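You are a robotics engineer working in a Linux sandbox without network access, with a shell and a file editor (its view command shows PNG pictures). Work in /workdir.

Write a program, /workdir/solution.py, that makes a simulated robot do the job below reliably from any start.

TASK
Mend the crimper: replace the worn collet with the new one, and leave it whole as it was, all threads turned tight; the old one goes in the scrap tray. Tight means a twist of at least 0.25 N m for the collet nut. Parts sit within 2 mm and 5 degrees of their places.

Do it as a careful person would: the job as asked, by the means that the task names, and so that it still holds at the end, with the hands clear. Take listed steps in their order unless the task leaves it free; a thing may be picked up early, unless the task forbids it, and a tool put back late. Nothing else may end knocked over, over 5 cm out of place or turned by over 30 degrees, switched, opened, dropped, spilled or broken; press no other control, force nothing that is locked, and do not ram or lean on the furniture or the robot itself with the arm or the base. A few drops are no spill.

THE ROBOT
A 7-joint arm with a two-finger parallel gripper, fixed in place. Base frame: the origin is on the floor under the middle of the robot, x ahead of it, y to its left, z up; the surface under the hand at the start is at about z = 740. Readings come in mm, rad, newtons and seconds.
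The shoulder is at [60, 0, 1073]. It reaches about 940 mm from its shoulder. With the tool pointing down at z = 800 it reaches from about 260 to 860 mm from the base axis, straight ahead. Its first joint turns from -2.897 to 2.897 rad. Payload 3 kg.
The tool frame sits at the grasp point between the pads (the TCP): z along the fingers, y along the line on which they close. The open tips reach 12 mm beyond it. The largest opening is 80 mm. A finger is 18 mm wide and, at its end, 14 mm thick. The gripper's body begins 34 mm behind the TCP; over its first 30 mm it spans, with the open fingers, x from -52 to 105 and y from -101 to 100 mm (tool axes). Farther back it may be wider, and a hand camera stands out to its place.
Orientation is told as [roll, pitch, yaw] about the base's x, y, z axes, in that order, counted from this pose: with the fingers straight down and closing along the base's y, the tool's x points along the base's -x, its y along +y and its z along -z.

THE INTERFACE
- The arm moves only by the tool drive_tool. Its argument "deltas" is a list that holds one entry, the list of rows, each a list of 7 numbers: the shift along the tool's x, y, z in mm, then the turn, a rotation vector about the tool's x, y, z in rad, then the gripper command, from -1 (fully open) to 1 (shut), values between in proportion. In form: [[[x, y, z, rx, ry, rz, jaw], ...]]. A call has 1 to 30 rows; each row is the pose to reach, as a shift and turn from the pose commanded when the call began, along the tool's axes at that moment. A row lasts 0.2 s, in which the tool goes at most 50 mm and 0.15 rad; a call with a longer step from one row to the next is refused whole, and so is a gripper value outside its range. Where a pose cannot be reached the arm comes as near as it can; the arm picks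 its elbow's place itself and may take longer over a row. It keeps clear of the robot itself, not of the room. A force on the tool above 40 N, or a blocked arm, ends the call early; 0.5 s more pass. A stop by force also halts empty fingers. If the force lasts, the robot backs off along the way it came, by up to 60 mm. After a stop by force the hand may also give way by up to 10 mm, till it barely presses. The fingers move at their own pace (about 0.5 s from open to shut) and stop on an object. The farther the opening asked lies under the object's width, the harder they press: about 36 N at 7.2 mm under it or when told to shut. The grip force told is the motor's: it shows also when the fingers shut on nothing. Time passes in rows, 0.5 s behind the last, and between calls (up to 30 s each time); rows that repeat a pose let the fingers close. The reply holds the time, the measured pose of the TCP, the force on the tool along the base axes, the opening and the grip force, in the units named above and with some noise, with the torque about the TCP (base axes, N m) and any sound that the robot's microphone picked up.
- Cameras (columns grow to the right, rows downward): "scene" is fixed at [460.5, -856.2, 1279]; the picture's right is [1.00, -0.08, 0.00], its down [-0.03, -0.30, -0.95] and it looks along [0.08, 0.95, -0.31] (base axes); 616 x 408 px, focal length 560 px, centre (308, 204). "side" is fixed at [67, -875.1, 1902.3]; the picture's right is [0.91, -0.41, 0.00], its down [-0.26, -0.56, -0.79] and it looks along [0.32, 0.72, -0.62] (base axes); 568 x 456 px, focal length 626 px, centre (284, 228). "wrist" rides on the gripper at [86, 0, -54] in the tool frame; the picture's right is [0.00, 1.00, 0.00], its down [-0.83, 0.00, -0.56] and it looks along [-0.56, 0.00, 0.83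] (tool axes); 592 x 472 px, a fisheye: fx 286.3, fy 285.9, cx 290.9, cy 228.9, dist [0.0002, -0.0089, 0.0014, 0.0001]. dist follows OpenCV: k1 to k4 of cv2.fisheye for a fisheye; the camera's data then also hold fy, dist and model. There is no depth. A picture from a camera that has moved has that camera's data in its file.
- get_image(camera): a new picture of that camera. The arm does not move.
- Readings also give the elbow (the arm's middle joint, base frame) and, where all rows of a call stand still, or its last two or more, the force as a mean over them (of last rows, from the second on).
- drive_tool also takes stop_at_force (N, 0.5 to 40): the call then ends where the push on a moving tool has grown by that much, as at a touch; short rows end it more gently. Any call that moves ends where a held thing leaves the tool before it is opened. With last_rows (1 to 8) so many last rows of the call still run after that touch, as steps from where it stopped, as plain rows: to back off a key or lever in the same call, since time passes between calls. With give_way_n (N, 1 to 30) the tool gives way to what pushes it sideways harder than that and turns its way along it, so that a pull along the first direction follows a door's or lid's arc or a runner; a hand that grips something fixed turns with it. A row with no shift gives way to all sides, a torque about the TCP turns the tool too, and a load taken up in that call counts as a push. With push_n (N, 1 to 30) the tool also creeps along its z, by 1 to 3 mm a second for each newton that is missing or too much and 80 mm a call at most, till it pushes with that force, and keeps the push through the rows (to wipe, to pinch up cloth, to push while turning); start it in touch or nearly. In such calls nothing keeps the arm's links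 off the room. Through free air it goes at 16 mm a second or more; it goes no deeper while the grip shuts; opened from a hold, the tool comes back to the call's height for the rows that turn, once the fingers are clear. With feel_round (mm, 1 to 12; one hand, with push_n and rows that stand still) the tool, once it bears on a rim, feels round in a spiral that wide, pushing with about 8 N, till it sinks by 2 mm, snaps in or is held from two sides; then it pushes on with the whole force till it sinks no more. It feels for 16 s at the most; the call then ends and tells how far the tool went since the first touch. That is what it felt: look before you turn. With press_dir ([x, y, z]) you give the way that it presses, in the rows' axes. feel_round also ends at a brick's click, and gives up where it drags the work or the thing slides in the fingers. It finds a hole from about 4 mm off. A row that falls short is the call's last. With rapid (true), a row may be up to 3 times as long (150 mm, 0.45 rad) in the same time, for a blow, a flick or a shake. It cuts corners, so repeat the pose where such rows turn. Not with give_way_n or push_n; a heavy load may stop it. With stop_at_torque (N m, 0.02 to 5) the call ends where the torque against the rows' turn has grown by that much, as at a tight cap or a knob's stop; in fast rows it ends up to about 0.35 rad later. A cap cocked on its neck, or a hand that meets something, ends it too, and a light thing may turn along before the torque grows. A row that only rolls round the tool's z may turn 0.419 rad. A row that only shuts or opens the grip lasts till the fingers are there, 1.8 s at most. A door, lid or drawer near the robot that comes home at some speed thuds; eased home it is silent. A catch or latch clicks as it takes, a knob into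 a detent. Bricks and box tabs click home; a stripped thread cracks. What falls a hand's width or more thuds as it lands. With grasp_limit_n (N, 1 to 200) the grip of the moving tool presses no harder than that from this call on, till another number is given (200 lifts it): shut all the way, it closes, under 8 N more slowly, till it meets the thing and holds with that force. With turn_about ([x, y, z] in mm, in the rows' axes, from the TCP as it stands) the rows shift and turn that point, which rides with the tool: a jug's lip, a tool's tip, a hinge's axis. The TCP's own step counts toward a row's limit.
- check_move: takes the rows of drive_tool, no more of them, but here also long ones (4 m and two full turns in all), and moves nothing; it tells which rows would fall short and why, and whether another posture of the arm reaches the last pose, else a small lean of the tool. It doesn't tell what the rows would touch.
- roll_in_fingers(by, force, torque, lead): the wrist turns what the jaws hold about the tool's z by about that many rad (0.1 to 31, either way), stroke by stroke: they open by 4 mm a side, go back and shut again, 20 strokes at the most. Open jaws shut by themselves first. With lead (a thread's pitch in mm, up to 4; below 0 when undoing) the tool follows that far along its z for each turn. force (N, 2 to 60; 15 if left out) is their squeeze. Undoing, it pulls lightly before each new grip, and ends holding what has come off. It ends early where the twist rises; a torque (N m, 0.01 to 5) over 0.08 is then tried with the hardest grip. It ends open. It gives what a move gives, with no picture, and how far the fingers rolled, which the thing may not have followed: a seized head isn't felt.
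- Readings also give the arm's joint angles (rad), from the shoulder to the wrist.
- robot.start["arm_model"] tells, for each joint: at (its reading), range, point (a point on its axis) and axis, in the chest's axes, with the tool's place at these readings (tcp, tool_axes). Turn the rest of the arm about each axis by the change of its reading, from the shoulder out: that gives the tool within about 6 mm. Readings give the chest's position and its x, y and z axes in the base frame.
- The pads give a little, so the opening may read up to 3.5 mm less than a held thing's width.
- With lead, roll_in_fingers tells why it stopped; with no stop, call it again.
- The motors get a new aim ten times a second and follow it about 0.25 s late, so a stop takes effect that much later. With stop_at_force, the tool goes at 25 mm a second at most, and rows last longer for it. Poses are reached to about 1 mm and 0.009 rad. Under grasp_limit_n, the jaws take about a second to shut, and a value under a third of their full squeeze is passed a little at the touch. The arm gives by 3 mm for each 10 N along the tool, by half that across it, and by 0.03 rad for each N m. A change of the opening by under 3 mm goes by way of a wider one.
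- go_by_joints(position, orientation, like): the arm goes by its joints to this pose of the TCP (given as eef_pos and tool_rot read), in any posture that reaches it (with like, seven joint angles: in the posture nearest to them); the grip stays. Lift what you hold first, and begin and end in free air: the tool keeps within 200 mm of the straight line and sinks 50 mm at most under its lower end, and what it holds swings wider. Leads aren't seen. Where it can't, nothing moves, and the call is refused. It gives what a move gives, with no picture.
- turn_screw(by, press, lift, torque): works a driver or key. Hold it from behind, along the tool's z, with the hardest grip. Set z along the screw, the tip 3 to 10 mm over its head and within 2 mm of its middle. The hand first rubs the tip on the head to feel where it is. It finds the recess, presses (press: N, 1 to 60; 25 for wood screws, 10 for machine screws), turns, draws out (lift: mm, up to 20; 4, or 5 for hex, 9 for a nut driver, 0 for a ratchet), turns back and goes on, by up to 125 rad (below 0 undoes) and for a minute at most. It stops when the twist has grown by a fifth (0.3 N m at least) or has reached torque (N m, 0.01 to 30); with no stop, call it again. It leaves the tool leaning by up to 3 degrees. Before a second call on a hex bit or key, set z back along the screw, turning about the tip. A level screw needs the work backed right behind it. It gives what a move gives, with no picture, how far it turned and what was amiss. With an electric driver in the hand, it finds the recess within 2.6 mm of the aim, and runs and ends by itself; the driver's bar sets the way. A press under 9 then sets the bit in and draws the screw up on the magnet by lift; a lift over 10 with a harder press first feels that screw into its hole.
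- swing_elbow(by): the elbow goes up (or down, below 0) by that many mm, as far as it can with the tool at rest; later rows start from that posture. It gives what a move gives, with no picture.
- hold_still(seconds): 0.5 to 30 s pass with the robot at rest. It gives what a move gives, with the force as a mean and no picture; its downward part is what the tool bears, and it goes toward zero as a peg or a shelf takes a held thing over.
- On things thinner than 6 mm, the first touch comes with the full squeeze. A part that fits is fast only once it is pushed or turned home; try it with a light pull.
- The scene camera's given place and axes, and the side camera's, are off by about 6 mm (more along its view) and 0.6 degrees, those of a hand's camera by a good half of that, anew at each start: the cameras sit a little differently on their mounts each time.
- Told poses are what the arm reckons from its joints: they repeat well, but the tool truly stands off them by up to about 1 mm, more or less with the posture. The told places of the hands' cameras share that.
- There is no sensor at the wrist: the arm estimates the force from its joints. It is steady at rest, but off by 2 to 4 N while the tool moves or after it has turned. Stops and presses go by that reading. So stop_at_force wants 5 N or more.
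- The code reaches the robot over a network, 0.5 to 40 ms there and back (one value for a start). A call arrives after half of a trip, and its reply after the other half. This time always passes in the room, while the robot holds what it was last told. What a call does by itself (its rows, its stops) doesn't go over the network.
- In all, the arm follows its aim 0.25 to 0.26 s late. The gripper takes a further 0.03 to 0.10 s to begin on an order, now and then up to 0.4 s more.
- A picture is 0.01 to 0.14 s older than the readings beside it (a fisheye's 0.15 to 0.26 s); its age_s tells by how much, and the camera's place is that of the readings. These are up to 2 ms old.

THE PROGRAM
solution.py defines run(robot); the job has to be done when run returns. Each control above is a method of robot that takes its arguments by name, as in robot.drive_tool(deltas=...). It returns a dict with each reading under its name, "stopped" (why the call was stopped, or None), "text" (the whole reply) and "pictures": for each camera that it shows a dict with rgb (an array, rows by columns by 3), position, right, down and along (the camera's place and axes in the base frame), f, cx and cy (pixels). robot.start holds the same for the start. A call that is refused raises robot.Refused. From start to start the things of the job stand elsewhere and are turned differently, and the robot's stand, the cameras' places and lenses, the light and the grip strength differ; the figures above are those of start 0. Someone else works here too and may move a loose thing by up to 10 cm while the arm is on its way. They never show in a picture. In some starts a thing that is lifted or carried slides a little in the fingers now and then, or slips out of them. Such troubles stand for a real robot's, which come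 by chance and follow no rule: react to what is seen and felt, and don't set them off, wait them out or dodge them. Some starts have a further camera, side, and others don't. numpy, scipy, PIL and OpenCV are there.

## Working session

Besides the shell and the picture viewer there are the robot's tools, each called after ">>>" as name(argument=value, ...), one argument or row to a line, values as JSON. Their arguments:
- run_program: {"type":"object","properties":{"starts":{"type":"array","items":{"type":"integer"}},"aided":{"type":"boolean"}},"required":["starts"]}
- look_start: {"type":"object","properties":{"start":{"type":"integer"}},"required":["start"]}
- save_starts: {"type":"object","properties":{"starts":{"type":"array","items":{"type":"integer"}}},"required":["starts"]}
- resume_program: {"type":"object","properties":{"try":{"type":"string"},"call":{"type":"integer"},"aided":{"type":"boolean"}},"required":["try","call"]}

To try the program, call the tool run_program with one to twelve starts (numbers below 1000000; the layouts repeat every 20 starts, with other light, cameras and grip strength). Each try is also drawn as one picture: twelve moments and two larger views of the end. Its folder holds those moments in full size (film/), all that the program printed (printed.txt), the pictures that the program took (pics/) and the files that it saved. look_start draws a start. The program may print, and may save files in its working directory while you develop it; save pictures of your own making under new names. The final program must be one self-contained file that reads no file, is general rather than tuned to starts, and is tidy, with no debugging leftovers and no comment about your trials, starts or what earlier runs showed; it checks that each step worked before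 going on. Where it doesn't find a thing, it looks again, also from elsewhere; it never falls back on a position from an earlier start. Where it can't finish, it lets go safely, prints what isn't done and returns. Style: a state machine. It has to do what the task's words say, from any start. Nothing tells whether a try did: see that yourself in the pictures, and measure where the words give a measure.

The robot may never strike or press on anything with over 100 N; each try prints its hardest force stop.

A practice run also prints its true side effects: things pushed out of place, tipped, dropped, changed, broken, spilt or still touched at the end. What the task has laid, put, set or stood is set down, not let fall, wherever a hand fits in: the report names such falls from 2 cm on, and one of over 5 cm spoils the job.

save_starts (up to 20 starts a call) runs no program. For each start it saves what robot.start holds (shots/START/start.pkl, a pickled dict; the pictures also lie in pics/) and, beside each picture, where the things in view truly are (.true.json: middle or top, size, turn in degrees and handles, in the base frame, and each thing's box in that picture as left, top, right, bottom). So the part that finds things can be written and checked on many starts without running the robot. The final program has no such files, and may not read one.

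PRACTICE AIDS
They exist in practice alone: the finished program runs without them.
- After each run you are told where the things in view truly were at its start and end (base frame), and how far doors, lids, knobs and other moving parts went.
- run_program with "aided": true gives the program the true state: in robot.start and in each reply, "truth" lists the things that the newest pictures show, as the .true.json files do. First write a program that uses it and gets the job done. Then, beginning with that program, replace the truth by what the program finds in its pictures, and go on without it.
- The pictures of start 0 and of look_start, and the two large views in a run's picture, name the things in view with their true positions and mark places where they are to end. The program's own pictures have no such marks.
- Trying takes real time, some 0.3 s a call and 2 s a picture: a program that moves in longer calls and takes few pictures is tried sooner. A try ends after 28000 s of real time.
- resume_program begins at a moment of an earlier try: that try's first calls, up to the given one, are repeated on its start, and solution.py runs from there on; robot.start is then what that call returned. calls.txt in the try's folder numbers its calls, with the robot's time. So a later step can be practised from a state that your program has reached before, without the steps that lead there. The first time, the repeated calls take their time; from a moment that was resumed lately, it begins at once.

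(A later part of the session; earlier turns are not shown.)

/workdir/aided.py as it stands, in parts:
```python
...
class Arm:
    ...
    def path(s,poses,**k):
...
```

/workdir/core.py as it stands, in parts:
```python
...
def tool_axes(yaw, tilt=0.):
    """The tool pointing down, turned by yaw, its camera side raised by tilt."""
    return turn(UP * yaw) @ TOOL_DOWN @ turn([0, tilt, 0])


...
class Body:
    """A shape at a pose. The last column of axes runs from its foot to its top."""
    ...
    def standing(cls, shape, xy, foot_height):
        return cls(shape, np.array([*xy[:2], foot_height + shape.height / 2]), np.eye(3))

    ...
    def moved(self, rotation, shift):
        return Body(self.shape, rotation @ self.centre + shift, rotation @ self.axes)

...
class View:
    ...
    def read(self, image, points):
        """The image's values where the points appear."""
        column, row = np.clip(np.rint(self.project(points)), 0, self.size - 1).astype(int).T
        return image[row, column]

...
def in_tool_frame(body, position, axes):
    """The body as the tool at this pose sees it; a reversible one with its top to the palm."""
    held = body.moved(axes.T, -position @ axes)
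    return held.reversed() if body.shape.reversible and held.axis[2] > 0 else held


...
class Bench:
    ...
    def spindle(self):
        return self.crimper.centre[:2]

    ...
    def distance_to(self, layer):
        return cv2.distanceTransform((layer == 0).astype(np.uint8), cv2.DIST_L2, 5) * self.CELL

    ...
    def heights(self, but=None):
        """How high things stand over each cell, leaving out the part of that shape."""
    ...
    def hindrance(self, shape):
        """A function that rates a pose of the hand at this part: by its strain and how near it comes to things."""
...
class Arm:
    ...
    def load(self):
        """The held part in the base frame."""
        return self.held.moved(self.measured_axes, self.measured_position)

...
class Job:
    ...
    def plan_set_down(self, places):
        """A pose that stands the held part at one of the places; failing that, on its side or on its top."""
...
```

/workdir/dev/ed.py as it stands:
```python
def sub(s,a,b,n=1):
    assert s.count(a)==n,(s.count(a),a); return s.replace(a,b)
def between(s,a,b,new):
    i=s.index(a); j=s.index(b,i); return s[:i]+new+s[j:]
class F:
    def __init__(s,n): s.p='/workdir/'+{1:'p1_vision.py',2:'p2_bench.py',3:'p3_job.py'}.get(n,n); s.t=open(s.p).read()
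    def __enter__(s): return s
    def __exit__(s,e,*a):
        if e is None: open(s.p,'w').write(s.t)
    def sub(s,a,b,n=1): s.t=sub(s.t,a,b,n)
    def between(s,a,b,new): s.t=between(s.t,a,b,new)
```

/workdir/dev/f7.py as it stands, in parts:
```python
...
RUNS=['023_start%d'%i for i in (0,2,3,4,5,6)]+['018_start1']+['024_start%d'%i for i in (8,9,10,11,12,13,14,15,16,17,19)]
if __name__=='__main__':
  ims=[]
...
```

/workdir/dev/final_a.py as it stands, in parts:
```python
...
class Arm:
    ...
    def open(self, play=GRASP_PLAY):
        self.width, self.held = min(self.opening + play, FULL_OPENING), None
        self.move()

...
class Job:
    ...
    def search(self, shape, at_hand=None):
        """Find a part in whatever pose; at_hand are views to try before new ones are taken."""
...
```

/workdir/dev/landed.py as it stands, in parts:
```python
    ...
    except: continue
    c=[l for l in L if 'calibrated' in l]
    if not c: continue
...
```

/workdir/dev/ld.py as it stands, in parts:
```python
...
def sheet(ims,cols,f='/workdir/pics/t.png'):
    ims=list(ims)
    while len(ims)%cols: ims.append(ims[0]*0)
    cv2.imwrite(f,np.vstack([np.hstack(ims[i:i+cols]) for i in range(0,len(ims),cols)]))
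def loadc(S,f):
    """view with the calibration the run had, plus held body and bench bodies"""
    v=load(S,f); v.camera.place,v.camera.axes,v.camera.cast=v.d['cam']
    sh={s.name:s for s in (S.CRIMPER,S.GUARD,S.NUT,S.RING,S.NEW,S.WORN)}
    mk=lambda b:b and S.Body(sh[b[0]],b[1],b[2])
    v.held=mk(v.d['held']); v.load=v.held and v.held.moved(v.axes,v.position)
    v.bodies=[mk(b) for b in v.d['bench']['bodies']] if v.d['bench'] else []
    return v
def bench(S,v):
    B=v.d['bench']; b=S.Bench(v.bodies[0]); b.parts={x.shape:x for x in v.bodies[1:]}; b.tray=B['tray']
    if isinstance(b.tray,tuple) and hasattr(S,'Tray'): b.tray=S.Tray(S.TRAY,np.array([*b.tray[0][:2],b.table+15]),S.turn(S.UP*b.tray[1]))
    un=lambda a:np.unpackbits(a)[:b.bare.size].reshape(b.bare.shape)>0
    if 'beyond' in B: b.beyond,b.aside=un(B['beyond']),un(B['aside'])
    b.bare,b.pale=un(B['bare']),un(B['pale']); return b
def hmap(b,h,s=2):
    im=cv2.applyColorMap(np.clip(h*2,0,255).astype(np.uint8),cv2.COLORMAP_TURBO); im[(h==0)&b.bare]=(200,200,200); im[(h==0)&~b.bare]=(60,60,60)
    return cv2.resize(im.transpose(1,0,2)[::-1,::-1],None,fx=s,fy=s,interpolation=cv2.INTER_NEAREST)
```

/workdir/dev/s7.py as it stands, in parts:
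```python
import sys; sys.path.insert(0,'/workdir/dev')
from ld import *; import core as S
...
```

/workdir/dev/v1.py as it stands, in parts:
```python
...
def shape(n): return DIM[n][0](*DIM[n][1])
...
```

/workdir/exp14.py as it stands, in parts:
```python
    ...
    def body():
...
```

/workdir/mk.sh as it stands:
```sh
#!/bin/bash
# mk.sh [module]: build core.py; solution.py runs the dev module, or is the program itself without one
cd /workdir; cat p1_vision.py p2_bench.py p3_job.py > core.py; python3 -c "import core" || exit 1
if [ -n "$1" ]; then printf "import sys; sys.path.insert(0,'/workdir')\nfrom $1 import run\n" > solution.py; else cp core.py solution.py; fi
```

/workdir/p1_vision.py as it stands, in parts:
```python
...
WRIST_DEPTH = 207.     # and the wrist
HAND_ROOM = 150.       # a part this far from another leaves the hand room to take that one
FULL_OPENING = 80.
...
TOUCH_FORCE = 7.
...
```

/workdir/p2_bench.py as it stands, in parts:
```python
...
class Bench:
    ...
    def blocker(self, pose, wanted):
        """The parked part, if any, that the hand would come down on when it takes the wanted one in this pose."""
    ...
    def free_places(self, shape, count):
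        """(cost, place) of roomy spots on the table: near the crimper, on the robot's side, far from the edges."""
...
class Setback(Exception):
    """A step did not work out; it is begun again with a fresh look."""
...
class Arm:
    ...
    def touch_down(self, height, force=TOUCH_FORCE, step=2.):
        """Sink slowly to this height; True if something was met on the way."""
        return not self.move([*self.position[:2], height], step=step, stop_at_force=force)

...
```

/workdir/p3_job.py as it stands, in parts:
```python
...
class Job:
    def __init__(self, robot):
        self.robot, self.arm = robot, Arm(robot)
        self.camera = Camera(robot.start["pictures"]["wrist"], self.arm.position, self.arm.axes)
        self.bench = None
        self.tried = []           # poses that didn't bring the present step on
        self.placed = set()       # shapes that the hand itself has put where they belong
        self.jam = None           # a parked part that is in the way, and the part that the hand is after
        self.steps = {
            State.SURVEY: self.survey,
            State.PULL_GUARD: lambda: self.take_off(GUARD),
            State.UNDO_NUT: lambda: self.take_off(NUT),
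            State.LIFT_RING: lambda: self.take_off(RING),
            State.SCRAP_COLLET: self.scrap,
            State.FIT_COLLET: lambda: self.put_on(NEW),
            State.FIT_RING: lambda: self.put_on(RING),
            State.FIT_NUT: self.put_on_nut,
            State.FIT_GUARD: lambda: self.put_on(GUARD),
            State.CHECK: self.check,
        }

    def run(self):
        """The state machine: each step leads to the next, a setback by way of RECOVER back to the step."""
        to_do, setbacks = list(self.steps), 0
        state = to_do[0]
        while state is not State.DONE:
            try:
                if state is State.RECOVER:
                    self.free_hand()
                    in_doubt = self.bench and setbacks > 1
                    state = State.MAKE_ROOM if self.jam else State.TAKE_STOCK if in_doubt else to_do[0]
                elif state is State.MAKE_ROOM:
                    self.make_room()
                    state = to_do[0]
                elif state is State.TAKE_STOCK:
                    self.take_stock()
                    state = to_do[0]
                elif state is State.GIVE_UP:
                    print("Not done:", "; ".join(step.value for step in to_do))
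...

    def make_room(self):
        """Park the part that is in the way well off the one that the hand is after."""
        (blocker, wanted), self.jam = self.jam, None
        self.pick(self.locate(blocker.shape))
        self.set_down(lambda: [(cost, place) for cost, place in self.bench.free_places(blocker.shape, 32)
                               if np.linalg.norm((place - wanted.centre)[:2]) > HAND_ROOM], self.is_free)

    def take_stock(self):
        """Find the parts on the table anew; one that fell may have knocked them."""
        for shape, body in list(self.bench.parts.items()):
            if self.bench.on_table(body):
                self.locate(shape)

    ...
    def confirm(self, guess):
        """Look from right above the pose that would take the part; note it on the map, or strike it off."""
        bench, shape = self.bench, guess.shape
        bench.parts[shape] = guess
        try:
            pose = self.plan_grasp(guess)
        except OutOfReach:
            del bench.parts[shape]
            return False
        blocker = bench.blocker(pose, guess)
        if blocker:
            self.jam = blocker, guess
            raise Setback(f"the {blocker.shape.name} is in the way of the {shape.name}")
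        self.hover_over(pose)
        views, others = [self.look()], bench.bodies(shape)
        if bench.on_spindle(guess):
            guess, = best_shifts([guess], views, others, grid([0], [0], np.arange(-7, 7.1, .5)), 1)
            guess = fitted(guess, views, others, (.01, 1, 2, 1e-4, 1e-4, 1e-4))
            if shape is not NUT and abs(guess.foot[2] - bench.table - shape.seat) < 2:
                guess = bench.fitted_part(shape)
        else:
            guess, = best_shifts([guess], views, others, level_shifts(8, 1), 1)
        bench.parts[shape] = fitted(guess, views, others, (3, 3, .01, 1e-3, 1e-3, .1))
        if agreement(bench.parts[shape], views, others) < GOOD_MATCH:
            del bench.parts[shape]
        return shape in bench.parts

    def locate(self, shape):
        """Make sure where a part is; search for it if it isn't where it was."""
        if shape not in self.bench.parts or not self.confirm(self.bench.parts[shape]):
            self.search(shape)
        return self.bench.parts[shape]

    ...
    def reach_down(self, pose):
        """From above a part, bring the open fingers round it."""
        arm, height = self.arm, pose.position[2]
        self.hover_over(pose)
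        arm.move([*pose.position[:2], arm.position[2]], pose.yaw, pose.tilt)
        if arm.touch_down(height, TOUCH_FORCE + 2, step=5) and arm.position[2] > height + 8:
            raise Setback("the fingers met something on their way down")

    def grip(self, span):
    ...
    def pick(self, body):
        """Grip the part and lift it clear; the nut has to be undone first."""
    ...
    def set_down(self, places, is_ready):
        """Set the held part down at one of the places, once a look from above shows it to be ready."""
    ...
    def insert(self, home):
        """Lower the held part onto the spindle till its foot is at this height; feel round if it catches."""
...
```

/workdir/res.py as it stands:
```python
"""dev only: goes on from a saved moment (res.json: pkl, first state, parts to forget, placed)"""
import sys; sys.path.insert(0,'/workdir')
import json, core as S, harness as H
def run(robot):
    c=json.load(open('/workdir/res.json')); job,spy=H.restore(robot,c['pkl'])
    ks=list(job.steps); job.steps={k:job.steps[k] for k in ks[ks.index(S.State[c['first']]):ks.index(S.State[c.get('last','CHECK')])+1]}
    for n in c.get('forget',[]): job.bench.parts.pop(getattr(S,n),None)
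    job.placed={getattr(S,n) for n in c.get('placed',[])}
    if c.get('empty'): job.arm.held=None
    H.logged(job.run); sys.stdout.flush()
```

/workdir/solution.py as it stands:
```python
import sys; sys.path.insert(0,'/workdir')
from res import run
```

```bash
cd /workdir && cat > /tmp/e.py <<'E'
import sys; sys.path.insert(0,'/workdir/dev')
from ed import *
with F(3) as f:
    f.sub('''        self.jam = None           # a parked part that is in the way, and the part that the hand is after
''','''        self.in_the_hands_way = None      # the shape of a parked part that has to be moved
''')
    f.sub('''        self.in_the_hands_way = None      # the shape of a parked part that has to be moved
''','''        self.blocker = None       # a parked part that is in the hand's way
''')
    f.sub("State.MAKE_ROOM if self.jam else","State.MAKE_ROOM if self.blocker else")
    f.between('''    def make_room(self):''','''    def take_stock(self):''','''    def make_room(self):
        """Park the part that is in the hand's way anew, well off the other parts."""
        bench, shape, self.blocker = self.bench, self.blocker.shape, None

        def crowding(place):
            return sum(max(HAND_ROOM - np.linalg.norm((place - body.centre)[:2]), 0) for body in bench.parts.values())

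        self.pick(self.locate(shape))
        self.set_down(lambda: [(cost + crowding(place), place) for cost, place in bench.free_places(shape, 32)],
                      self.is_free)

''')
    f.sub('''        blocker = bench.blocker(pose, guess)
        if blocker:
            self.jam = blocker, guess
            raise Setback(f"the {blocker.shape.name} is in the way of the {shape.name}")
''','''        self.blocker = bench.blocker(pose, guess)
        if self.blocker:
            raise Setback(f"the {self.blocker.shape.name} is in the way of the {shape.name}")
''')
    f.sub('''        if arm.touch_down(height, TOUCH_FORCE + 2, step=5) and arm.position[2] > height + 8:
            raise Setback("the fingers met something on their way down")
''','''        if not arm.touch_down(height + 5, TOUCH_FORCE + 2, step=5):
            arm.touch_down(height, TOUCH_FORCE + 2, step=1)
        if arm.position[2] > height + 8:
            raise Setback("the fingers met something on their way down")
''')
with F(1) as f:
    f.sub("HAND_ROOM = 150.       # a part this far from another leaves the hand room to take that one","HAND_ROOM = 135.       # parts this far apart can't be in the way of each other's grasp")
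E
python /tmp/e.py && echo '{"seed":81,"max":3,"each":1,"p":{"collet nut":0.35,"finger guard":0.25,"thrust ring":0.5,"new collet":0.8,"worn collet":0.3}}' > drop.json && ./mk.sh droptest
```

```text
(no output)
```

>>> run_program(
  starts=[0,1,2,3,5,6,8,9,12,15,24,27],
  aided=true,
)

```text
start 0: the program ran to its end; ended at 945 s after 553 calls; force stops 0; side effects: ch guard on the floor; picture: runs/071_start0/film.png
truly, at the start (base frame, mm): new collet middle [517.0, 241.0, 759.0], turned 42.0 degrees; collet nut middle [610.0, 320.0, 824.0], turned -90.0 degrees; finger guard middle [610.0, 320.0, 819.0], turned -90.0 degrees; scrap top [643.0, 145.0, 744.0], turned 95.0 degrees; scrap tray middle [643.0, 145.0, 755.0], turned 95.0 degrees
truly, at the end (base frame, mm): new collet middle [517.0, 241.0, 759.0], turned 42.0 degrees; collet nut middle [610.0, 320.0, 824.0], turned -90.0 degrees; finger guard middle [-140.0, 626.0, 29.0], turned -116.0 degrees; worn collet middle [610.0, 320.0, 820.0], turned -90.0 degrees; scrap top [643.0, 145.0, 744.0], turned 95.0 degrees; scrap tray middle [643.0, 145.0, 755.0], turned 95.0 degrees
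DROP finger guard [561.4 367.9 907.7]
Setback (take off the finger guard): the finger guard slipped out of the fingers
Setback (take off the finger guard): the finger guard wasn't found
Setback (take off the finger guard): the finger guard wasn't found
Setback (take off the finger guard): the finger guard wasn't found
Setback (take off the finger guard): the finger guard wasn't found
Setback (take off the finger guard): the finger guard wasn't found
Setback (take off the finger guard): the finger guard wasn't found
Setback (take off the finger guard): the finger guard wasn't found
Not done: take off the finger guard; take off the collet nut; take off the thrust ring; put the worn collet in the scrap tray; fit the new collet; fit
sounds ['pop', 'thud'] cpu 143

start 1: the program ran to its end; ended at 782 s after 502 calls; force stops 0; side effects: none; picture: runs/071_start1/film.png
truly, at the start (base frame, mm): new collet middle [549.0, 162.0, 759.0], turned -130.0 degrees; collet nut middle [510.0, 270.0, 824.0], turned -90.0 degrees; finger guard middle [510.0, 270.0, 819.0], turned -90.0 degrees; worn collet middle [510.0, 270.0, 820.0], turned -90.0 degrees; scrap top [580.0, 425.0, 744.0], turned -90.0 degrees
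truly, at the end (base frame, mm): new collet middle [510.0, 270.0, 820.0], turned -108.0 degrees; collet nut middle [510.0, 270.0, 824.0], turned 61.0 degrees; finger guard middle [510.0, 270.0, 819.0], turned 67.0 degrees; worn collet middle [579.0, 426.0, 763.0], turned -90.0 degrees; scrap top [581.0, 425.0, 744.0], turned -90.0 degrees; scrap tray middle [581.0, 425.0, 755.0], turned -90.0 degrees; red plug middle [509.0, -18.0, 746.0], turned -90.0 degrees; red air hose middle [393.0, -60.0, 743.0]; leaflet middle [806.0, 194.0, 873.0], turned -90.0 degrees
DROP finger guard [503.3 211.4 907.6]
Setback (take off the finger guard): the finger guard slipped out of the fingers
DROP thrust ring [547.1 240.4 878. ]
Setback (take off the thrust ring): the thrust ring slipped out of the fingers
DROP collet nut [483.9 206.3 886. ]
Setback (screw the collet nut on and tighten it): the collet nut slipped out of the fingers
Twist on the collet nut: 0.52 N m
sounds ['pop', 'snap'] cpu 53

start 2: the program ran to its end; ended at 858 s after 595 calls; force stops 0; side effects: ch ring on the floor; picture: runs/071_start2/film.png
truly, at the start (base frame, mm): new collet middle [702.0, 270.0, 759.0], turned 87.0 degrees; collet nut middle [560.0, 370.0, 824.0], turned -90.0 degrees; finger guard middle [560.0, 370.0, 819.0], turned -90.0 degrees; worn collet middle [560.0, 370.0, 820.0], turned -90.0 degrees; scrap top [584.0, 217.0, 744.0], turned 10.0 degrees
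truly, at the end (base frame, mm): new collet middle [702.0, 270.0, 759.0], turned 87.0 degrees; collet nut middle [425.0, 417.0, 756.0], turned -51.0 degrees; finger guard middle [452.0, 238.0, 769.0], turned -90.0 degrees; worn collet middle [560.0, 370.0, 820.0], turned -90.0 degrees; scrap top [584.0, 217.0, 744.0], turned 10.0 degrees; scrap tray middle [584.0, 217.0, 755.0], turned 10.0 degrees
DROP collet nut [487.3 396.7 885. ]
Setback (take off the collet nut): the collet nut slipped out of the fingers
DROP thrust ring [511.1 436.2 879.1]
Setback (take off the thrust ring): the thrust ring slipped out of the fingers
Setback (take off the thrust ring): the thrust ring wasn't found
Setback (take off the thrust ring): the thrust ring wasn't found
Setback (take off the thrust ring): the thrust ring wasn't found
Setback (take off the thrust ring): the thrust ring wasn't found
Setback (take off the thrust ring): the thrust ring wasn't found
Setback (take off the thrust ring): the thrust ring wasn't found
Setback (take off the thrust ring): the thrust ring wasn't found
Not done: take off the thrust ring; put the worn collet in the scrap tray; fit the new collet; fit the thrust ring; screw the collet nut on and tighte
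sounds ['pop'] cpu 91

start 3: the program ran to its end; ended at 1164 s after 769 calls; force stops 0; side effects: none; picture: runs/071_start3/film.png
truly, at the start (base frame, mm): new collet middle [739.0, 295.0, 759.0], turned -81.0 degrees; collet nut middle [610.0, 320.0, 824.0], turned -90.0 degrees; finger guard middle [610.0, 320.0, 819.0], turned -90.0 degrees; scrap top [680.0, 475.0, 744.0], turned -90.0 degrees
truly, at the end (base frame, mm): new collet middle [610.0, 320.0, 820.0], turned 89.0 degrees; collet nut middle [610.0, 320.0, 824.0], turned -98.0 degrees; finger guard middle [610.0, 320.0, 819.0], turned -90.0 degrees; worn collet middle [683.0, 475.0, 763.0], turned -89.0 degrees; scrap top [680.0, 475.0, 744.0], turned -90.0 degrees; scrap tray middle [680.0, 475.0, 755.0], turned -90.0 degrees; red plug middle [609.0, 32.0, 746.0], turned -90.0 degrees; red air hose middle [493.0, -10.0, 743.0]; leaflet middle [913.0, 308.0, 873.0], turned -98.0 degrees
DROP thrust ring [563.7 320.6 879.1]
Setback (take off the thrust ring): the thrust ring slipped out of the fingers
DROP new collet [611.5 320.1 868. ]
Setback (fit the new collet): the new collet slipped out of the fingers
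Setback (fit the new collet): the new collet slipped out of the fingers
Setback (fit the new collet): the new collet slipped out of the fingers
DROP collet nut [590.4 293.2 884.3]
Setback (screw the collet nut on and tighten it): the collet nut slipped out of the fingers
Setback (screw the collet nut on and tighten it): the collet nut slipped out of the fingers
Twist on the collet nut: 0.49 N m
sounds ['pop', 'thud', 'thud', 'snap'] cpu 129

start 5: the program ran to its end; ended at 688 s after 445 calls; force stops 0; side effects: none; picture: runs/071_start5/film.png
truly, at the start (base frame, mm): new collet middle [681.0, 55.0, 759.0], turned 170.0 degrees; collet nut middle [660.0, 170.0, 824.0], turned -90.0 degrees; finger guard middle [660.0, 170.0, 819.0], turned -90.0 degrees; scrap top [730.0, 325.0, 744.0], turned -90.0 degrees; red air hose middle [543.0, -160.0, 743.0]; green air hose middle [543.0, -300.0, 743.0]; red plug middle [659.0, -118.0, 746.0], turned -90.0 degrees; red plug middle [659.0, -202.0, 746.0], turned -90.0 degrees
truly, at the end (base frame, mm): new collet middle [660.0, 170.0, 820.0], turned -156.0 degrees; collet nut middle [660.0, 170.0, 824.0], turned 22.0 degrees; finger guard middle [660.0, 170.0, 819.0], turned -90.0 degrees; worn collet middle [731.0, 326.0, 763.0], turned -90.0 degrees; scrap top [731.0, 325.0, 744.0], turned -90.0 degrees; scrap tray middle [731.0, 325.0, 755.0], turned -90.0 degrees; red plug middle [659.0, -118.0, 746.0], turned -90.0 degrees; red air hose middle [543.0, -160.0, 743.0]; leaflet middle [939.0, 91.0, 873.0], turned -89.0 degrees; red plug middle [659.0, -202.0, 746.0], turned -90.0 degrees
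DROP thrust ring [531.7 168.8 879.9]
Setback (take off the thrust ring): the thrust ring slipped out of the fingers
DROP collet nut [732.6  78.4 885.6]
Setback (screw the collet nut on and tighten it): the collet nut slipped out of the fingers
Twist on the collet nut: 0.51 N m
sounds ['pop', 'thud', 'thud', 'snap'] cpu 36

start 6: the program ran to its end; ended at 725 s after 481 calls; force stops 0; side effects: none; picture: runs/071_start6/film.png
truly, at the start (base frame, mm): new collet middle [363.0, 389.0, 759.0], turned -66.0 degrees; collet nut middle [510.0, 320.0, 824.0], turned -90.0 degrees; finger guard middle [510.0, 320.0, 819.0], turned -90.0 degrees; scrap top [580.0, 475.0, 744.0], turned -90.0 degrees; scrap tray middle [580.0, 475.0, 755.0], turned -90.0 degrees
truly, at the end (base frame, mm): new collet middle [510.0, 320.0, 820.0], turned -62.0 degrees; collet nut middle [510.0, 320.0, 824.0], turned -30.0 degrees; finger guard middle [510.0, 320.0, 819.0], turned -90.0 degrees; worn collet middle [578.0, 476.0, 763.0], turned -90.0 degrees; scrap top [580.0, 475.0, 744.0], turned -90.0 degrees; scrap tray middle [580.0, 475.0, 755.0], turned -90.0 degrees; red plug middle [509.0, 32.0, 746.0], turned -90.0 degrees; red air hose middle [393.0, -10.0, 743.0]; leaflet middle [799.0, 329.0, 873.0], turned -88.0 degrees; red plug middle [509.0, -52.0, 746.0], turned -90.0 degrees
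DROP collet nut [447.7 237.6 885.7]
Setback (take off the collet nut): the collet nut slipped out of the fingers
Setback (take off the thrust ring): the thrust ring slipped out of the fingers
DROP new collet [436.  354.5 868.4]
Setback (fit the new collet): the new collet slipped out of the fingers
Twist on the collet nut: 0.47 N m
sounds ['pop', 'thud', 'snap'] cpu 39

start 8: the program ran to its end; ended at 938 s after 613 calls; force stops 0; side effects: ch collet worn was dropped, not set down; picture: runs/071_start8/film.png
truly, at the start (base frame, mm): new collet middle [509.0, -7.0, 759.0], turned -118.0 degrees; collet nut middle [510.0, 170.0, 824.0], turned -90.0 degrees; finger guard middle [510.0, 170.0, 819.0], turned -90.0 degrees; scrap top [580.0, 325.0, 744.0], turned -90.0 degrees; red air hose middle [393.0, -160.0, 743.0]; red plug middle [509.0, -118.0, 746.0], turned -90.0 degrees; red plug middle [509.0, -202.0, 746.0], turned -90.0 degrees; green plug middle [509.0, -258.0, 746.0], turned -90.0 degrees; green air hose middle [393.0, -300.0, 743.0]
truly, at the end (base frame, mm): new collet middle [510.0, 170.0, 820.0], turned -175.0 degrees; collet nut middle [510.0, 170.0, 824.0], turned 16.0 degrees; finger guard middle [510.0, 170.0, 819.0], turned -90.0 degrees; worn collet middle [559.0, 362.0, 764.0], turned 63.0 degrees; scrap top [579.0, 333.0, 744.0], turned -93.0 degrees; scrap tray middle [579.0, 333.0, 755.0], turned -93.0 degrees; red plug middle [509.0, -118.0, 746.0], turned -86.0 degrees; leaflet middle [768.0, 84.0, 873.0], turned -85.0 degrees; red air hose middle [393.0, -161.0, 743.0]
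DROP thrust ring [403.6 169.1 879. ]
Setback (take off the thrust ring): the thrust ring slipped out of the fingers
DROP worn collet [571.2 305.8 866.3]
Setback (put the worn collet in the scrap tray): the worn collet slipped out of the fingers
Setback (put the worn collet in the scrap tray): the worn collet wasn't found
DROP new collet [507.3 134.3 867.5]
Setback (fit the new collet): the new collet slipped out of the fingers
Twist on the collet nut: 0.39 N m
sounds ['pop', 'snap'] cpu 71

start 9: the program ran to its end; ended at 809 s after 517 calls; force stops 0; side effects: none; picture: runs/071_start9/film.png
truly, at the start (base frame, mm): new collet middle [681.0, 278.0, 759.0], turned 56.0 degrees; collet nut middle [610.0, 370.0, 824.0], turned -90.0 degrees; finger guard middle [610.0, 370.0, 819.0], turned -90.0 degrees; scrap top [680.0, 525.0, 744.0], turned -90.0 degrees; red plug middle [609.0, -2.0, 746.0], turned -90.0 degrees; green plug middle [609.0, -58.0, 746.0], turned -90.0 degrees; red air hose middle [493.0, 40.0, 743.0]; green air hose middle [493.0, -100.0, 743.0]; red plug middle [609.0, 82.0, 746.0], turned -90.0 degrees; green plug middle [609.0, -142.0, 746.0], turned -90.0 degrees
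truly, at the end (base frame, mm): new collet middle [610.0, 370.0, 820.0], turned 78.0 degrees; collet nut middle [610.0, 370.0, 824.0], turned 135.0 degrees; finger guard middle [610.0, 370.0, 819.0], turned -90.0 degrees; worn collet middle [687.0, 528.0, 763.0], turned -67.0 degrees; scrap top [680.0, 525.0, 744.0], turned -90.0 degrees; scrap tray middle [680.0, 525.0, 755.0], turned -90.0 degrees; red plug middle [609.0, 82.0, 746.0], turned -90.0 degrees; leaflet middle [866.0, 272.0, 873.0], turned -88.0 degrees; red air hose middle [493.0, 40.0, 743.0]
DROP finger guard [607.7 325.2 909.1]
Setback (take off the finger guard): the finger guard slipped out of the fingers
DROP collet nut [540.1 291.7 885.8]
Setback (take off the collet nut): the collet nut slipped out of the fingers
DROP thrust ring [513.2 342.2 879.2]
Setback (take off the thrust ring): the thrust ring slipped out of the fingers
Twist on the collet nut: 0.38 N m
sounds ['pop', 'thud', 'snap'] cpu 55

start 12: the program ran to its end; ended at 893 s after 603 calls; force stops 0; side effects: none; picture: runs/071_start12/film.png
truly, at the start (base frame, mm): new collet middle [697.0, 66.0, 759.0], turned 153.0 degrees; collet nut middle [610.0, 270.0, 824.0], turned -90.0 degrees; finger guard middle [610.0, 270.0, 819.0], turned -90.0 degrees; scrap top [680.0, 425.0, 744.0], turned -90.0 degrees; red air hose middle [493.0, -60.0, 743.0]; red plug middle [609.0, -18.0, 746.0], turned -90.0 degrees; red plug middle [609.0, -102.0, 746.0], turned -90.0 degrees; green plug middle [609.0, -158.0, 746.0], turned -90.0 degrees; green air hose middle [493.0, -200.0, 743.0]
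truly, at the end (base frame, mm): new collet middle [610.0, 270.0, 820.0], turned -91.0 degrees; collet nut middle [610.0, 270.0, 824.0], turned 60.0 degrees; finger guard middle [610.0, 270.0, 819.0], turned -86.0 degrees; worn collet middle [679.0, 426.0, 763.0], turned -90.0 degrees; scrap top [680.0, 425.0, 744.0], turned -90.0 degrees; scrap tray middle [680.0, 425.0, 755.0], turned -90.0 degrees; red plug middle [609.0, -18.0, 746.0], turned -90.0 degrees; red air hose middle [493.0, -60.0, 743.0]; leaflet middle [903.0, 268.0, 873.0], turned -82.0 degrees; red plug middle [609.0, -102.0, 746.0], turned -90.0 degrees
DROP new collet [668.5 129.  866.5]
Setback (fit the new collet): the new collet slipped out of the fingers
Setback (fit the thrust ring): the fingers met something on their way down
Setback (fit the thrust ring): the fingers met something on their way down
Setback (fit the thrust ring): the thrust ring slipped out of the fingers
DROP collet nut [671.2 200.4 885. ]
Setback (screw the collet nut on and tighten it): the collet nut slipped out of the fingers
Twist on the collet nut: 0.40 N m
sounds ['pop', 'thud', 'thud', 'snap'] cpu 66

start 15: the program ran to its end; ended at 1096 s after 692 calls; force stops 0; side effects: none; picture: runs/071_start15/film.png
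truly, at the start (base frame, mm): new collet middle [725.0, 127.0, 759.0], turned -105.0 degrees; collet nut middle [610.0, 170.0, 824.0], turned -90.0 degrees; finger guard middle [610.0, 170.0, 819.0], turned -90.0 degrees; scrap top [680.0, 325.0, 744.0], turned -90.0 degrees; scrap tray middle [680.0, 325.0, 755.0], turned -90.0 degrees
truly, at the end (base frame, mm): new collet middle [610.0, 170.0, 820.0], turned -58.0 degrees; collet nut middle [610.0, 170.0, 824.0], turned -7.0 degrees; finger guard middle [610.0, 170.0, 819.0], turned -75.0 degrees; worn collet middle [681.0, 328.0, 763.0], turned -90.0 degrees; scrap top [680.0, 325.0, 744.0], turned -90.0 degrees; scrap tray middle [680.0, 325.0, 755.0], turned -90.0 degrees; red plug middle [609.0, -118.0, 746.0], turned -90.0 degrees; leaflet middle [870.0, 129.0, 873.0], turned -91.0 degrees; red air hose middle [493.0, -160.0, 743.0]; red plug middle [609.0, -202.0, 746.0], turned -90.0 degrees
DROP thrust ring [480.8 188.1 878.7]
Setback (take off the thrust ring): the thrust ring slipped out of the fingers
DROP new collet [672.4 146.6 867.1]
Setback (fit the new collet): the new collet slipped out of the fingers
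Setback (screw the collet nut on and tighten it): the collet nut slipped out of the fingers
Setback (screw the collet nut on and tighten it): the collet nut slipped out of the fingers
Twist on the collet nut: 0.46 N m
Setback (fit the finger guard): the finger guard slipped out of the fingers
DROP finger guard [610.6 108.2 908.6]
Setback (fit the finger guard): the finger guard slipped out of the fingers
sounds ['pop', 'thud', 'thud', 'thud', 'thud', 'snap'] cpu 111

start 24: the program ran to its end; ended at 844 s after 580 calls; force stops 0; side effects: ch ring on the floor; picture: runs/071_start24/film.png
truly, at the start (base frame, mm): new collet middle [496.0, 69.0, 759.0], turned -113.0 degrees; collet nut middle [510.0, 170.0, 824.0], turned -90.0 degrees; finger guard middle [510.0, 170.0, 819.0], turned -90.0 degrees; scrap top [580.0, 325.0, 744.0], turned -90.0 degrees; red plug middle [509.0, -118.0, 746.0], turned -90.0 degrees; red air hose middle [393.0, -160.0, 743.0]; red plug middle [509.0, -202.0, 746.0], turned -90.0 degrees; green plug middle [509.0, -258.0, 746.0], turned -90.0 degrees; green air hose middle [393.0, -300.0, 743.0]; green plug middle [509.0, -342.0, 746.0], turned -90.0 degrees
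truly, at the end (base frame, mm): new collet middle [496.0, 69.0, 759.0], turned -113.0 degrees; collet nut middle [447.0, 67.0, 756.0], turned -158.0 degrees; finger guard middle [513.0, -22.0, 769.0], turned -44.0 degrees; worn collet middle [510.0, 170.0, 820.0], turned -90.0 degrees; scrap top [580.0, 325.0, 744.0], turned -90.0 degrees; scrap tray middle [580.0, 325.0, 755.0], turned -90.0 degrees
Setback (take off the collet nut): the collet nut slipped out of the fingers
DROP collet nut [429.4  36.6 884.8]
Setback (take off the collet nut): the collet nut slipped out of the fingers
Setback (take off the collet nut): the new collet is in the way of the collet nut
DROP new collet [542.5  67.5 831. ]
Setback (move a parked part out of the hand's way): the new collet slipped out of the fingers
DROP thrust ring [452.4 170.7 878.5]
Setback (take off the thrust ring): the thrust ring slipped out of the fingers
Setback (take off the thrust ring): the thrust ring wasn't found
Setback (take off the thrust ring): the thrust ring wasn't found
Setback (take off the thrust ring): the thrust ring wasn't found
Setback (take off the thrust ring): the thrust ring wasn't found
Setback (take off the thrust ring): the thrust ring wasn't found
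Setback (take off the thrust ring): the thrust ring wasn't found
Setback (take off the thrust ring): the thrust ring wasn't found
Not done: take off the thrust ring; put the worn collet in the scrap tray; fit the new collet; fit the thrust ring; screw the collet nut on and tighte
sounds ['pop', 'thud'] cpu 84

start 27: the program ran to its end; ended at 2413 s after 1247 calls; force stops 0; side effects: ch nut on the floor; picture: runs/071_start27/film.png
truly, at the start (base frame, mm): new collet middle [503.0, 168.0, 759.0], turned 97.0 degrees; collet nut middle [460.0, 370.0, 824.0], turned -90.0 degrees; finger guard middle [460.0, 370.0, 819.0], turned -90.0 degrees; worn collet middle [460.0, 370.0, 820.0], turned -90.0 degrees; scrap top [530.0, 525.0, 744.0], turned -90.0 degrees; red plug middle [459.0, 82.0, 746.0], turned -90.0 degrees; leaflet middle [710.0, 314.0, 873.0], turned -91.0 degrees; red air hose middle [343.0, 40.0, 743.0]
truly, at the end (base frame, mm): new collet middle [503.0, 168.0, 759.0], turned 97.0 degrees; thrust ring middle [460.0, 370.0, 831.0], turned -90.0 degrees; collet nut middle [297.0, 388.0, 16.0], turned -83.0 degrees; finger guard middle [421.0, 220.0, 769.0], turned -90.0 degrees; worn collet middle [460.0, 370.0, 820.0], turned -90.0 degrees; scrap top [530.0, 525.0, 744.0], turned -90.0 degrees; scrap tray middle [530.0, 525.0, 755.0], turned -90.0 degrees; leaflet middle [740.0, 322.0, 873.0], turned -97.0 degrees; red plug middle [459.0, 82.0, 746.0], turned -90.0 degrees; red air hose middle [343.0, 40.0, 743.0]
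DROP collet nut [347.8 369.5 886.1]
Setback (take off the collet nut): the collet nut slipped out of the fingers
Setback (take off the collet nut): the collet nut wasn't found
Setback (take off the collet nut): the collet nut wasn't found
Setback (take off the collet nut): the collet nut wasn't found
Setback (take off the collet nut): the collet nut wasn't found
Setback (take off the collet nut): the collet nut wasn't found
Setback (take off the collet nut): the collet nut wasn't found
Setback (take off the collet nut): the collet nut wasn't found
Not done: take off the collet nut; take off the thrust ring; put the worn collet in the scrap tray; fit the new collet; fit the thrust ring; screw the
sounds ['pop', 'thud'] cpu 362
```

```bash
cd /workdir && cp dev/final_a.py solution.py && python dev/landed.py 25 99 > /tmp/landed.txt; wc -l /tmp/landed.txt; grep LOST /tmp/landed.txt | cut -c1-110; python - <<'E'
import re,numpy as np,collections
T=collections.defaultdict(lambda:[0,0]); 
for l in open('/tmp/landed.txt'):
    if l.startswith('worn') or '-> ?' in l: continue
    at=np.array(re.search(r'at \[(.*?)\]',l)[1].split(),float); d=np.hypot(*at[:2])
    a=np.degrees(np.arctan2(at[1],at[0]))%360
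    k='over spindle' if d<15 else '%3d'%(int((a+22.5)//45)%8*45)
    T[k][0]+=1; T[k][1]+='LOST' in l
for k in sorted(T): print(k,T[k])
E
```

```text
201 /tmp/landed.txt
collet nut   F d   1 at [  1   0 177]    -> LOST  057_start15
collet nut   F d 112 at [-112    0  146] -> LOST  071_start27
collet nut   F d 132 at [  -6 -132  146] -> LOST  048_start15
collet nut   n d 155 at [-105  114  161] -> LOST  057_start8
finger guard F d  68 at [-48  48 168]    -> LOST  071_start0
finger guard n d  91 at [-58 -70 169]    -> LOST  068_start42
finger guard n d 147 at [ -45 -140  118] -> LOST  068_start19
new collet   F d  45 at [ -6 -44 128]    -> LOST  068_start4
new collet   F d 108 at [  32 -103   92] -> LOST  071_start24
new collet   F d 145 at [-108  -97   80] -> LOST  029_start6
thrust ring  F d   1 at [  1   0 169]    -> LOST  057_start9
thrust ring  F d  58 at [-58   0 139]    -> LOST  071_start24
thrust ring  F d  70 at [-56  41 139]    -> LOST  068_start7
thrust ring  F d  82 at [-49  66 140]    -> LOST  071_start2
thrust ring  n d 129 at [-129    0  139] -> LOST  049_start19
worn collet  F d 166 at [ 67 152 117]    -> LOST  029_start9
  0 [2, 0]
 45 [1, 0]
135 [23, 4]
180 [34, 3]
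225 [33, 2]
270 [37, 4]
315 [19, 0]
over spindle [29, 2]
```

```bash
cd /workdir && grep -n "DROP worn" -A32 runs/071_start8/log.txt | cut -c1-190; grep -n "met something" -B4 -A2 runs/071_start12/log.txt | cut -c1-190
```

```text
30:DROP worn collet [571.2 305.8 866.3]
31-Setback (put the worn collet in the scrap tray): the worn collet slipped out of the fingers
32-  #26 candidates [('0.33', [558.0, 372.0, 759.0]), ('0.33', [563.0, 364.0, 755.0]), ('0.31', [567.0, 367.0, 750.0])]
33-  #26 tray holds True err [-1.11 10.3  -5.12] true tilt 155
34-  #27 NOT CONFIRMED worn collet [557.89 372.3  758.88] lean 3.08 err [-1.11 10.3  -5.12] true tilt 155
35-  #29 candidates [('0.51', [558.0, 371.0, 763.0]), ('0.48', [560.0, 370.0, 759.0]), ('0.42', [556.0, 371.0, 763.0])]
36-  #31 inspect [558.2  371.35 763.2 ] [ 0.07  0.02 -1.  ] False
37-  #33 candidates [('0.29', [562.0, 378.0, 754.0]), ('0.26', [565.0, 386.0, 750.0]), ('0.20', [558.0, 366.0, 753.0])]
38-  #35 candidates [('0.06', [506.0, 172.0, 852.0])]
39-  #37 candidates [('0.39', [559.0, 368.0, 758.0]), ('0.34', [556.0, 370.0, 763.0]), ('0.21', [565.0, 367.0, 755.0])]
40-  #39 candidates [('0.41', [561.0, 358.0, 763.0]), ('0.33', [558.0, 390.0, 749.0]), ('0.26', [544.0, 388.0, 749.0])]
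41-  #41 inspect [557.92 389.8  749.43] [-0.17  0.98 -0.03] False
42-  #43 candidates [('0.00', [510.0, 169.0, 820.0])]
43-  #45 candidates [('0.36', [556.0, 370.0, 763.0]), ('0.36', [567.0, 371.0, 764.0]), ('0.32', [566.0, 368.0, 763.0])]
44-  #47 inspect [589.11 376.42 748.72] [ 0.99  0.06 -0.09] False
45-  #49 inspect [570.5  360.64 753.16] [0.99 0.03 0.16] False
46-  #51 inspect [550.93 362.19 752.16] [-0.94  0.34 -0.03] False
47-Setback (put the worn collet in the scrap tray): the worn collet wasn't found
48-  #52 locate new collet [508.24  -7.01 758.73] lean 0.00 0.70 err [-0.76 -0.01 -0.27] true tilt 0
49-  #53 locate finger guard [422.78  26.04 768.73] lean 0.00 0.83 err [-0.22  0.04 -0.27] true tilt 0
50-  #54 locate collet nut [587.62  35.49 756.23] lean 0.00 0.77 err [-0.38  0.49  0.23] true tilt 0
51-  #55 locate thrust ring [400.92 166.02 745.65] lean 0.03 0.87 err [-0.08  0.02 -0.35] true tilt 180
52-  #56 candidates [('0.38', [566.0, 367.0, 752.0]), ('0.38', [566.0, 367.0, 752.0]), ('0.34', [559.0, 369.0, 759.0])]
53-  #56 tray holds True err [  6.9    4.75 -12.25] true tilt 155
54-Done: put the worn collet in the scrap tray
55-  #57 locate new collet [508.23  -7.13 758.73] lean 0.00 0.74 err [-0.77 -0.13 -0.27] true tilt 0
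56-    take [-1.48  0.    8.76] [ 0.01 -0.   -1.  ] o 18.7 yaw -0.00 tilt 0.00
57-DROP new collet [507.3 134.3 867.5]
58-Setback (fit the new collet): the new collet slipped out of the fingers
59-  #59 candidates [('0.44', [465.0, -84.0, 750.0]), ('0.44', [465.0, -84.0, 750.0]), ('0.44', [465.0, -84.0, 750.0])]
60-  #62 inspect [464.88 -84.01 749.91] [1.   0.01 0.01] True
61-  #62 search new collet [464.82 -90.91 749.85] [ 0.99 -0.12  0.  ] err [-0.18  0.09 -0.15] true tilt 90
62-  #62 locate new collet [464.82 -90.91 749.85] lean 1.57 0.64 err [-0.18  0.09 -0.15] true tilt 90
52-  #35 locate new collet [609.27 269.29 819.06] lean 0.00 0.57 err [-0.73 -0.71 -0.94] true tilt 0
53-Done: fit the new collet
54-  #36 locate thrust ring [481.37 268.76 745.06] lean 0.00 0.88 err [-0.63 -1.24 -0.94] true tilt 0
55-    TOUCH empty [481.37 268.76 763.1 ] 758.562226273942
56:Setback (fit the thrust ring): the fingers met something on their way down
57-  #37 locate thrust ring [481.55 268.71 745.06] lean 0.00 0.85 err [-0.45 -1.29 -0.94] true tilt 0
58-    TOUCH empty [481.55 268.71 763.1 ] 758.5621530219612
59:Setback (fit the thrust ring): the fingers met something on their way down
60-  #38 NOT CONFIRMED finger guard [594.48 121.51 768.06] lean 0.00 err [ 79.48 -52.49  -0.94] true tilt 0
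61-  #40 candidates [('0.93', [514.0, 174.0, 769.0]), ('0.93', [514.0, 174.0, 769.0]), ('0.71', [514.0, 174.0, 767.0])]
```

```bash
cd /workdir && cat > dev/parks.py <<'E'
"""plans the three parking places on saved maps"""
import sys; sys.path.insert(0,'/workdir/dev')
from ld import *
import core as S
def maps():
    got={}
    for run in sorted(glob.glob('runs/0[4-7]*_start*'),reverse=True):
        s=int(run.split('start')[1])%20
        f=sorted(glob.glob(run+'/x_01[0-2]_confirm.png'))
        if s in got or not f or 'calibrated' not in open(run+'/log.txt').read(): continue
        d=pickle.load(open(f[0][:-4]+'.pkl','rb'))
        if 'beyond' in d['bench'] and len(d['bench']['bodies'])==6: got[s]=f[0]
    return got
class FakeArm:
    def reaches(s,p): return True
def plan(b):
    job=S.Job.__new__(S.Job); job.bench=b; job.tried=[]; job.arm=FakeArm(); out=[]
    for sh in (S.GUARD,S.NUT,S.RING):
        body=b.parts.pop(sh); job.arm.held=S.in_tool_frame(body,body.foot+sh.hold*S.UP,S.tool_axes(0)); job.arm.opening=2*sh.radius
        p=job.plan_set_down(b.free_places(sh,16)); body=job.arm.held.moved(S.tool_axes(p.yaw,p.tilt),p.position)
        b.parts[sh]=S.Body.standing(sh,body.centre,b.table); out.append((body.centre[:2]-b.spindle,p.yaw,b.at(b.distance_to(b.beyond),body.centre[None])[0],b.hindrance(sh)(p)))
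    return out
if __name__=='__main__':
    ims=[]
    for s,f in sorted(maps().items()):
        b=bench(S,loadc(S,f)); o=plan(b)
        print(s,b.spindle.round(),'edge %.0f |'%b.at(b.distance_to(b.beyond),b.crimper.centre[None])[0],' | '.join('%4.0f %4.0f yaw %4.1f e %3.0f h %2.0f'%(*p,y,e,h) for p,y,e,h in o))
        im=hmap(b,b.heights(),1); im[b.beyond.T[::-1,::-1]]=(0,0,0); im=np.ascontiguousarray(im[30:270]); cv2.putText(im,str(s),(5,232),0,.6,(255,255,255),2); ims.append(im)
    sheet(ims,5)
E
python dev/parks.py
```

```text
0 [610. 320.] edge 240 | -120  120 yaw -0.0 e 120 h  0 | -102 -165 yaw -0.0 e 138 h  0 | -165  -36 yaw -0.0 e  75 h  0
1 [510. 270.] edge 240 |  -21 -177 yaw  0.8 e 219 h  0 |  126 -102 yaw -0.0 e 342 h  0 | -129    0 yaw -0.0 e 111 h  0
2 [560. 370.] edge 240 | -108 -132 yaw -0.0 e 132 h  0 | -135   51 yaw -0.0 e 105 h  0 |  -87  126 yaw -0.4 e 114 h  0
3 [610. 321.] edge 240 |    3 -144 yaw -0.0 e 243 h  0 |  -96 -129 yaw -0.0 e 144 h  0 | -129    0 yaw -0.0 e 111 h  0
4 [510. 170.] edge 240 |    3 -192 yaw  0.8 e 243 h  0 |  -90 -141 yaw -0.0 e 150 h  0 | -129    0 yaw -0.0 e 111 h  0
5 [661. 169.] edge 240 |  -66 -144 yaw -0.0 e 174 h  0 |  111 -120 yaw -0.0 e 351 h  0 | -129    0 yaw -0.0 e 111 h  0
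6 [510. 320.] edge 240 |    6 -147 yaw -0.0 e 246 h  0 |  -96 -132 yaw -0.0 e 144 h  0 | -129  -30 yaw -0.0 e 111 h  0
7 [460. 370.] edge 240 |  -39 -150 yaw -0.0 e 201 h  0 | -135    0 yaw -0.0 e 105 h  0 | -123   87 yaw -0.0 e 117 h  0
8 [510. 170.] edge 240 |  -87 -144 yaw -0.0 e 153 h  0 |   78 -135 yaw -0.0 e 318 h  0 | -129    0 yaw -0.0 e 111 h  0
9 [610. 369.] edge 240 |   -6 -144 yaw -0.0 e 234 h  0 | -105 -123 yaw -0.0 e 135 h  0 | -129    0 yaw -0.0 e 111 h  0
10 [559. 219.] edge 240 |   96 -138 yaw -0.0 e 336 h  0 |  -81 -135 yaw -0.0 e 159 h  0 | -129    0 yaw -0.0 e 111 h  0
11 [510. 220.] edge 240 |   -3 -147 yaw -0.0 e 237 h  0 | -102 -126 yaw -0.0 e 138 h  0 | -129    0 yaw -0.0 e 111 h  0
12 [610. 269.] edge 240 |  -15 -147 yaw -0.0 e 225 h  0 |  108 -120 yaw -0.4 e 348 h  0 | -129    0 yaw -0.0 e 111 h  0
13 [510. 270.] edge 240 |  -15 -144 yaw -0.0 e 225 h  0 |   87 -150 yaw -0.8 e 327 h  0 | -129    0 yaw -0.0 e 111 h  0
14 [510. 320.] edge 240 |    0 -147 yaw -0.0 e 240 h  0 |  -99 -129 yaw -0.0 e 141 h  0 | -129    0 yaw -0.0 e 111 h  0
15 [610. 170.] edge 240 |  -21 -147 yaw -0.0 e 219 h  0 | -114  114 yaw -0.0 e 126 h  0 | -132    0 yaw -0.0 e 108 h  0
16 [560. 220.] edge 240 |   -9 -147 yaw -0.0 e 231 h  0 | -108 -120 yaw -0.0 e 132 h  0 | -129    0 yaw -0.0 e 111 h  0
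17 [560. 270.] edge 240 |    0 -147 yaw -0.0 e 240 h  0 |  -99 -129 yaw -0.0 e 141 h  0 | -129    0 yaw -0.0 e 111 h  0
18 [610. 220.] edge 240 |  -12 -147 yaw -0.0 e 228 h  0 | -111 -117 yaw -0.0 e 129 h  0 | -126  -33 yaw -0.0 e 114 h  0
19 [511. 170.] edge 240 |  -15 -147 yaw -0.0 e 225 h  0 | -111 -117 yaw -0.0 e 129 h  0 | -129    0 yaw -0.0 e 111 h  0
```

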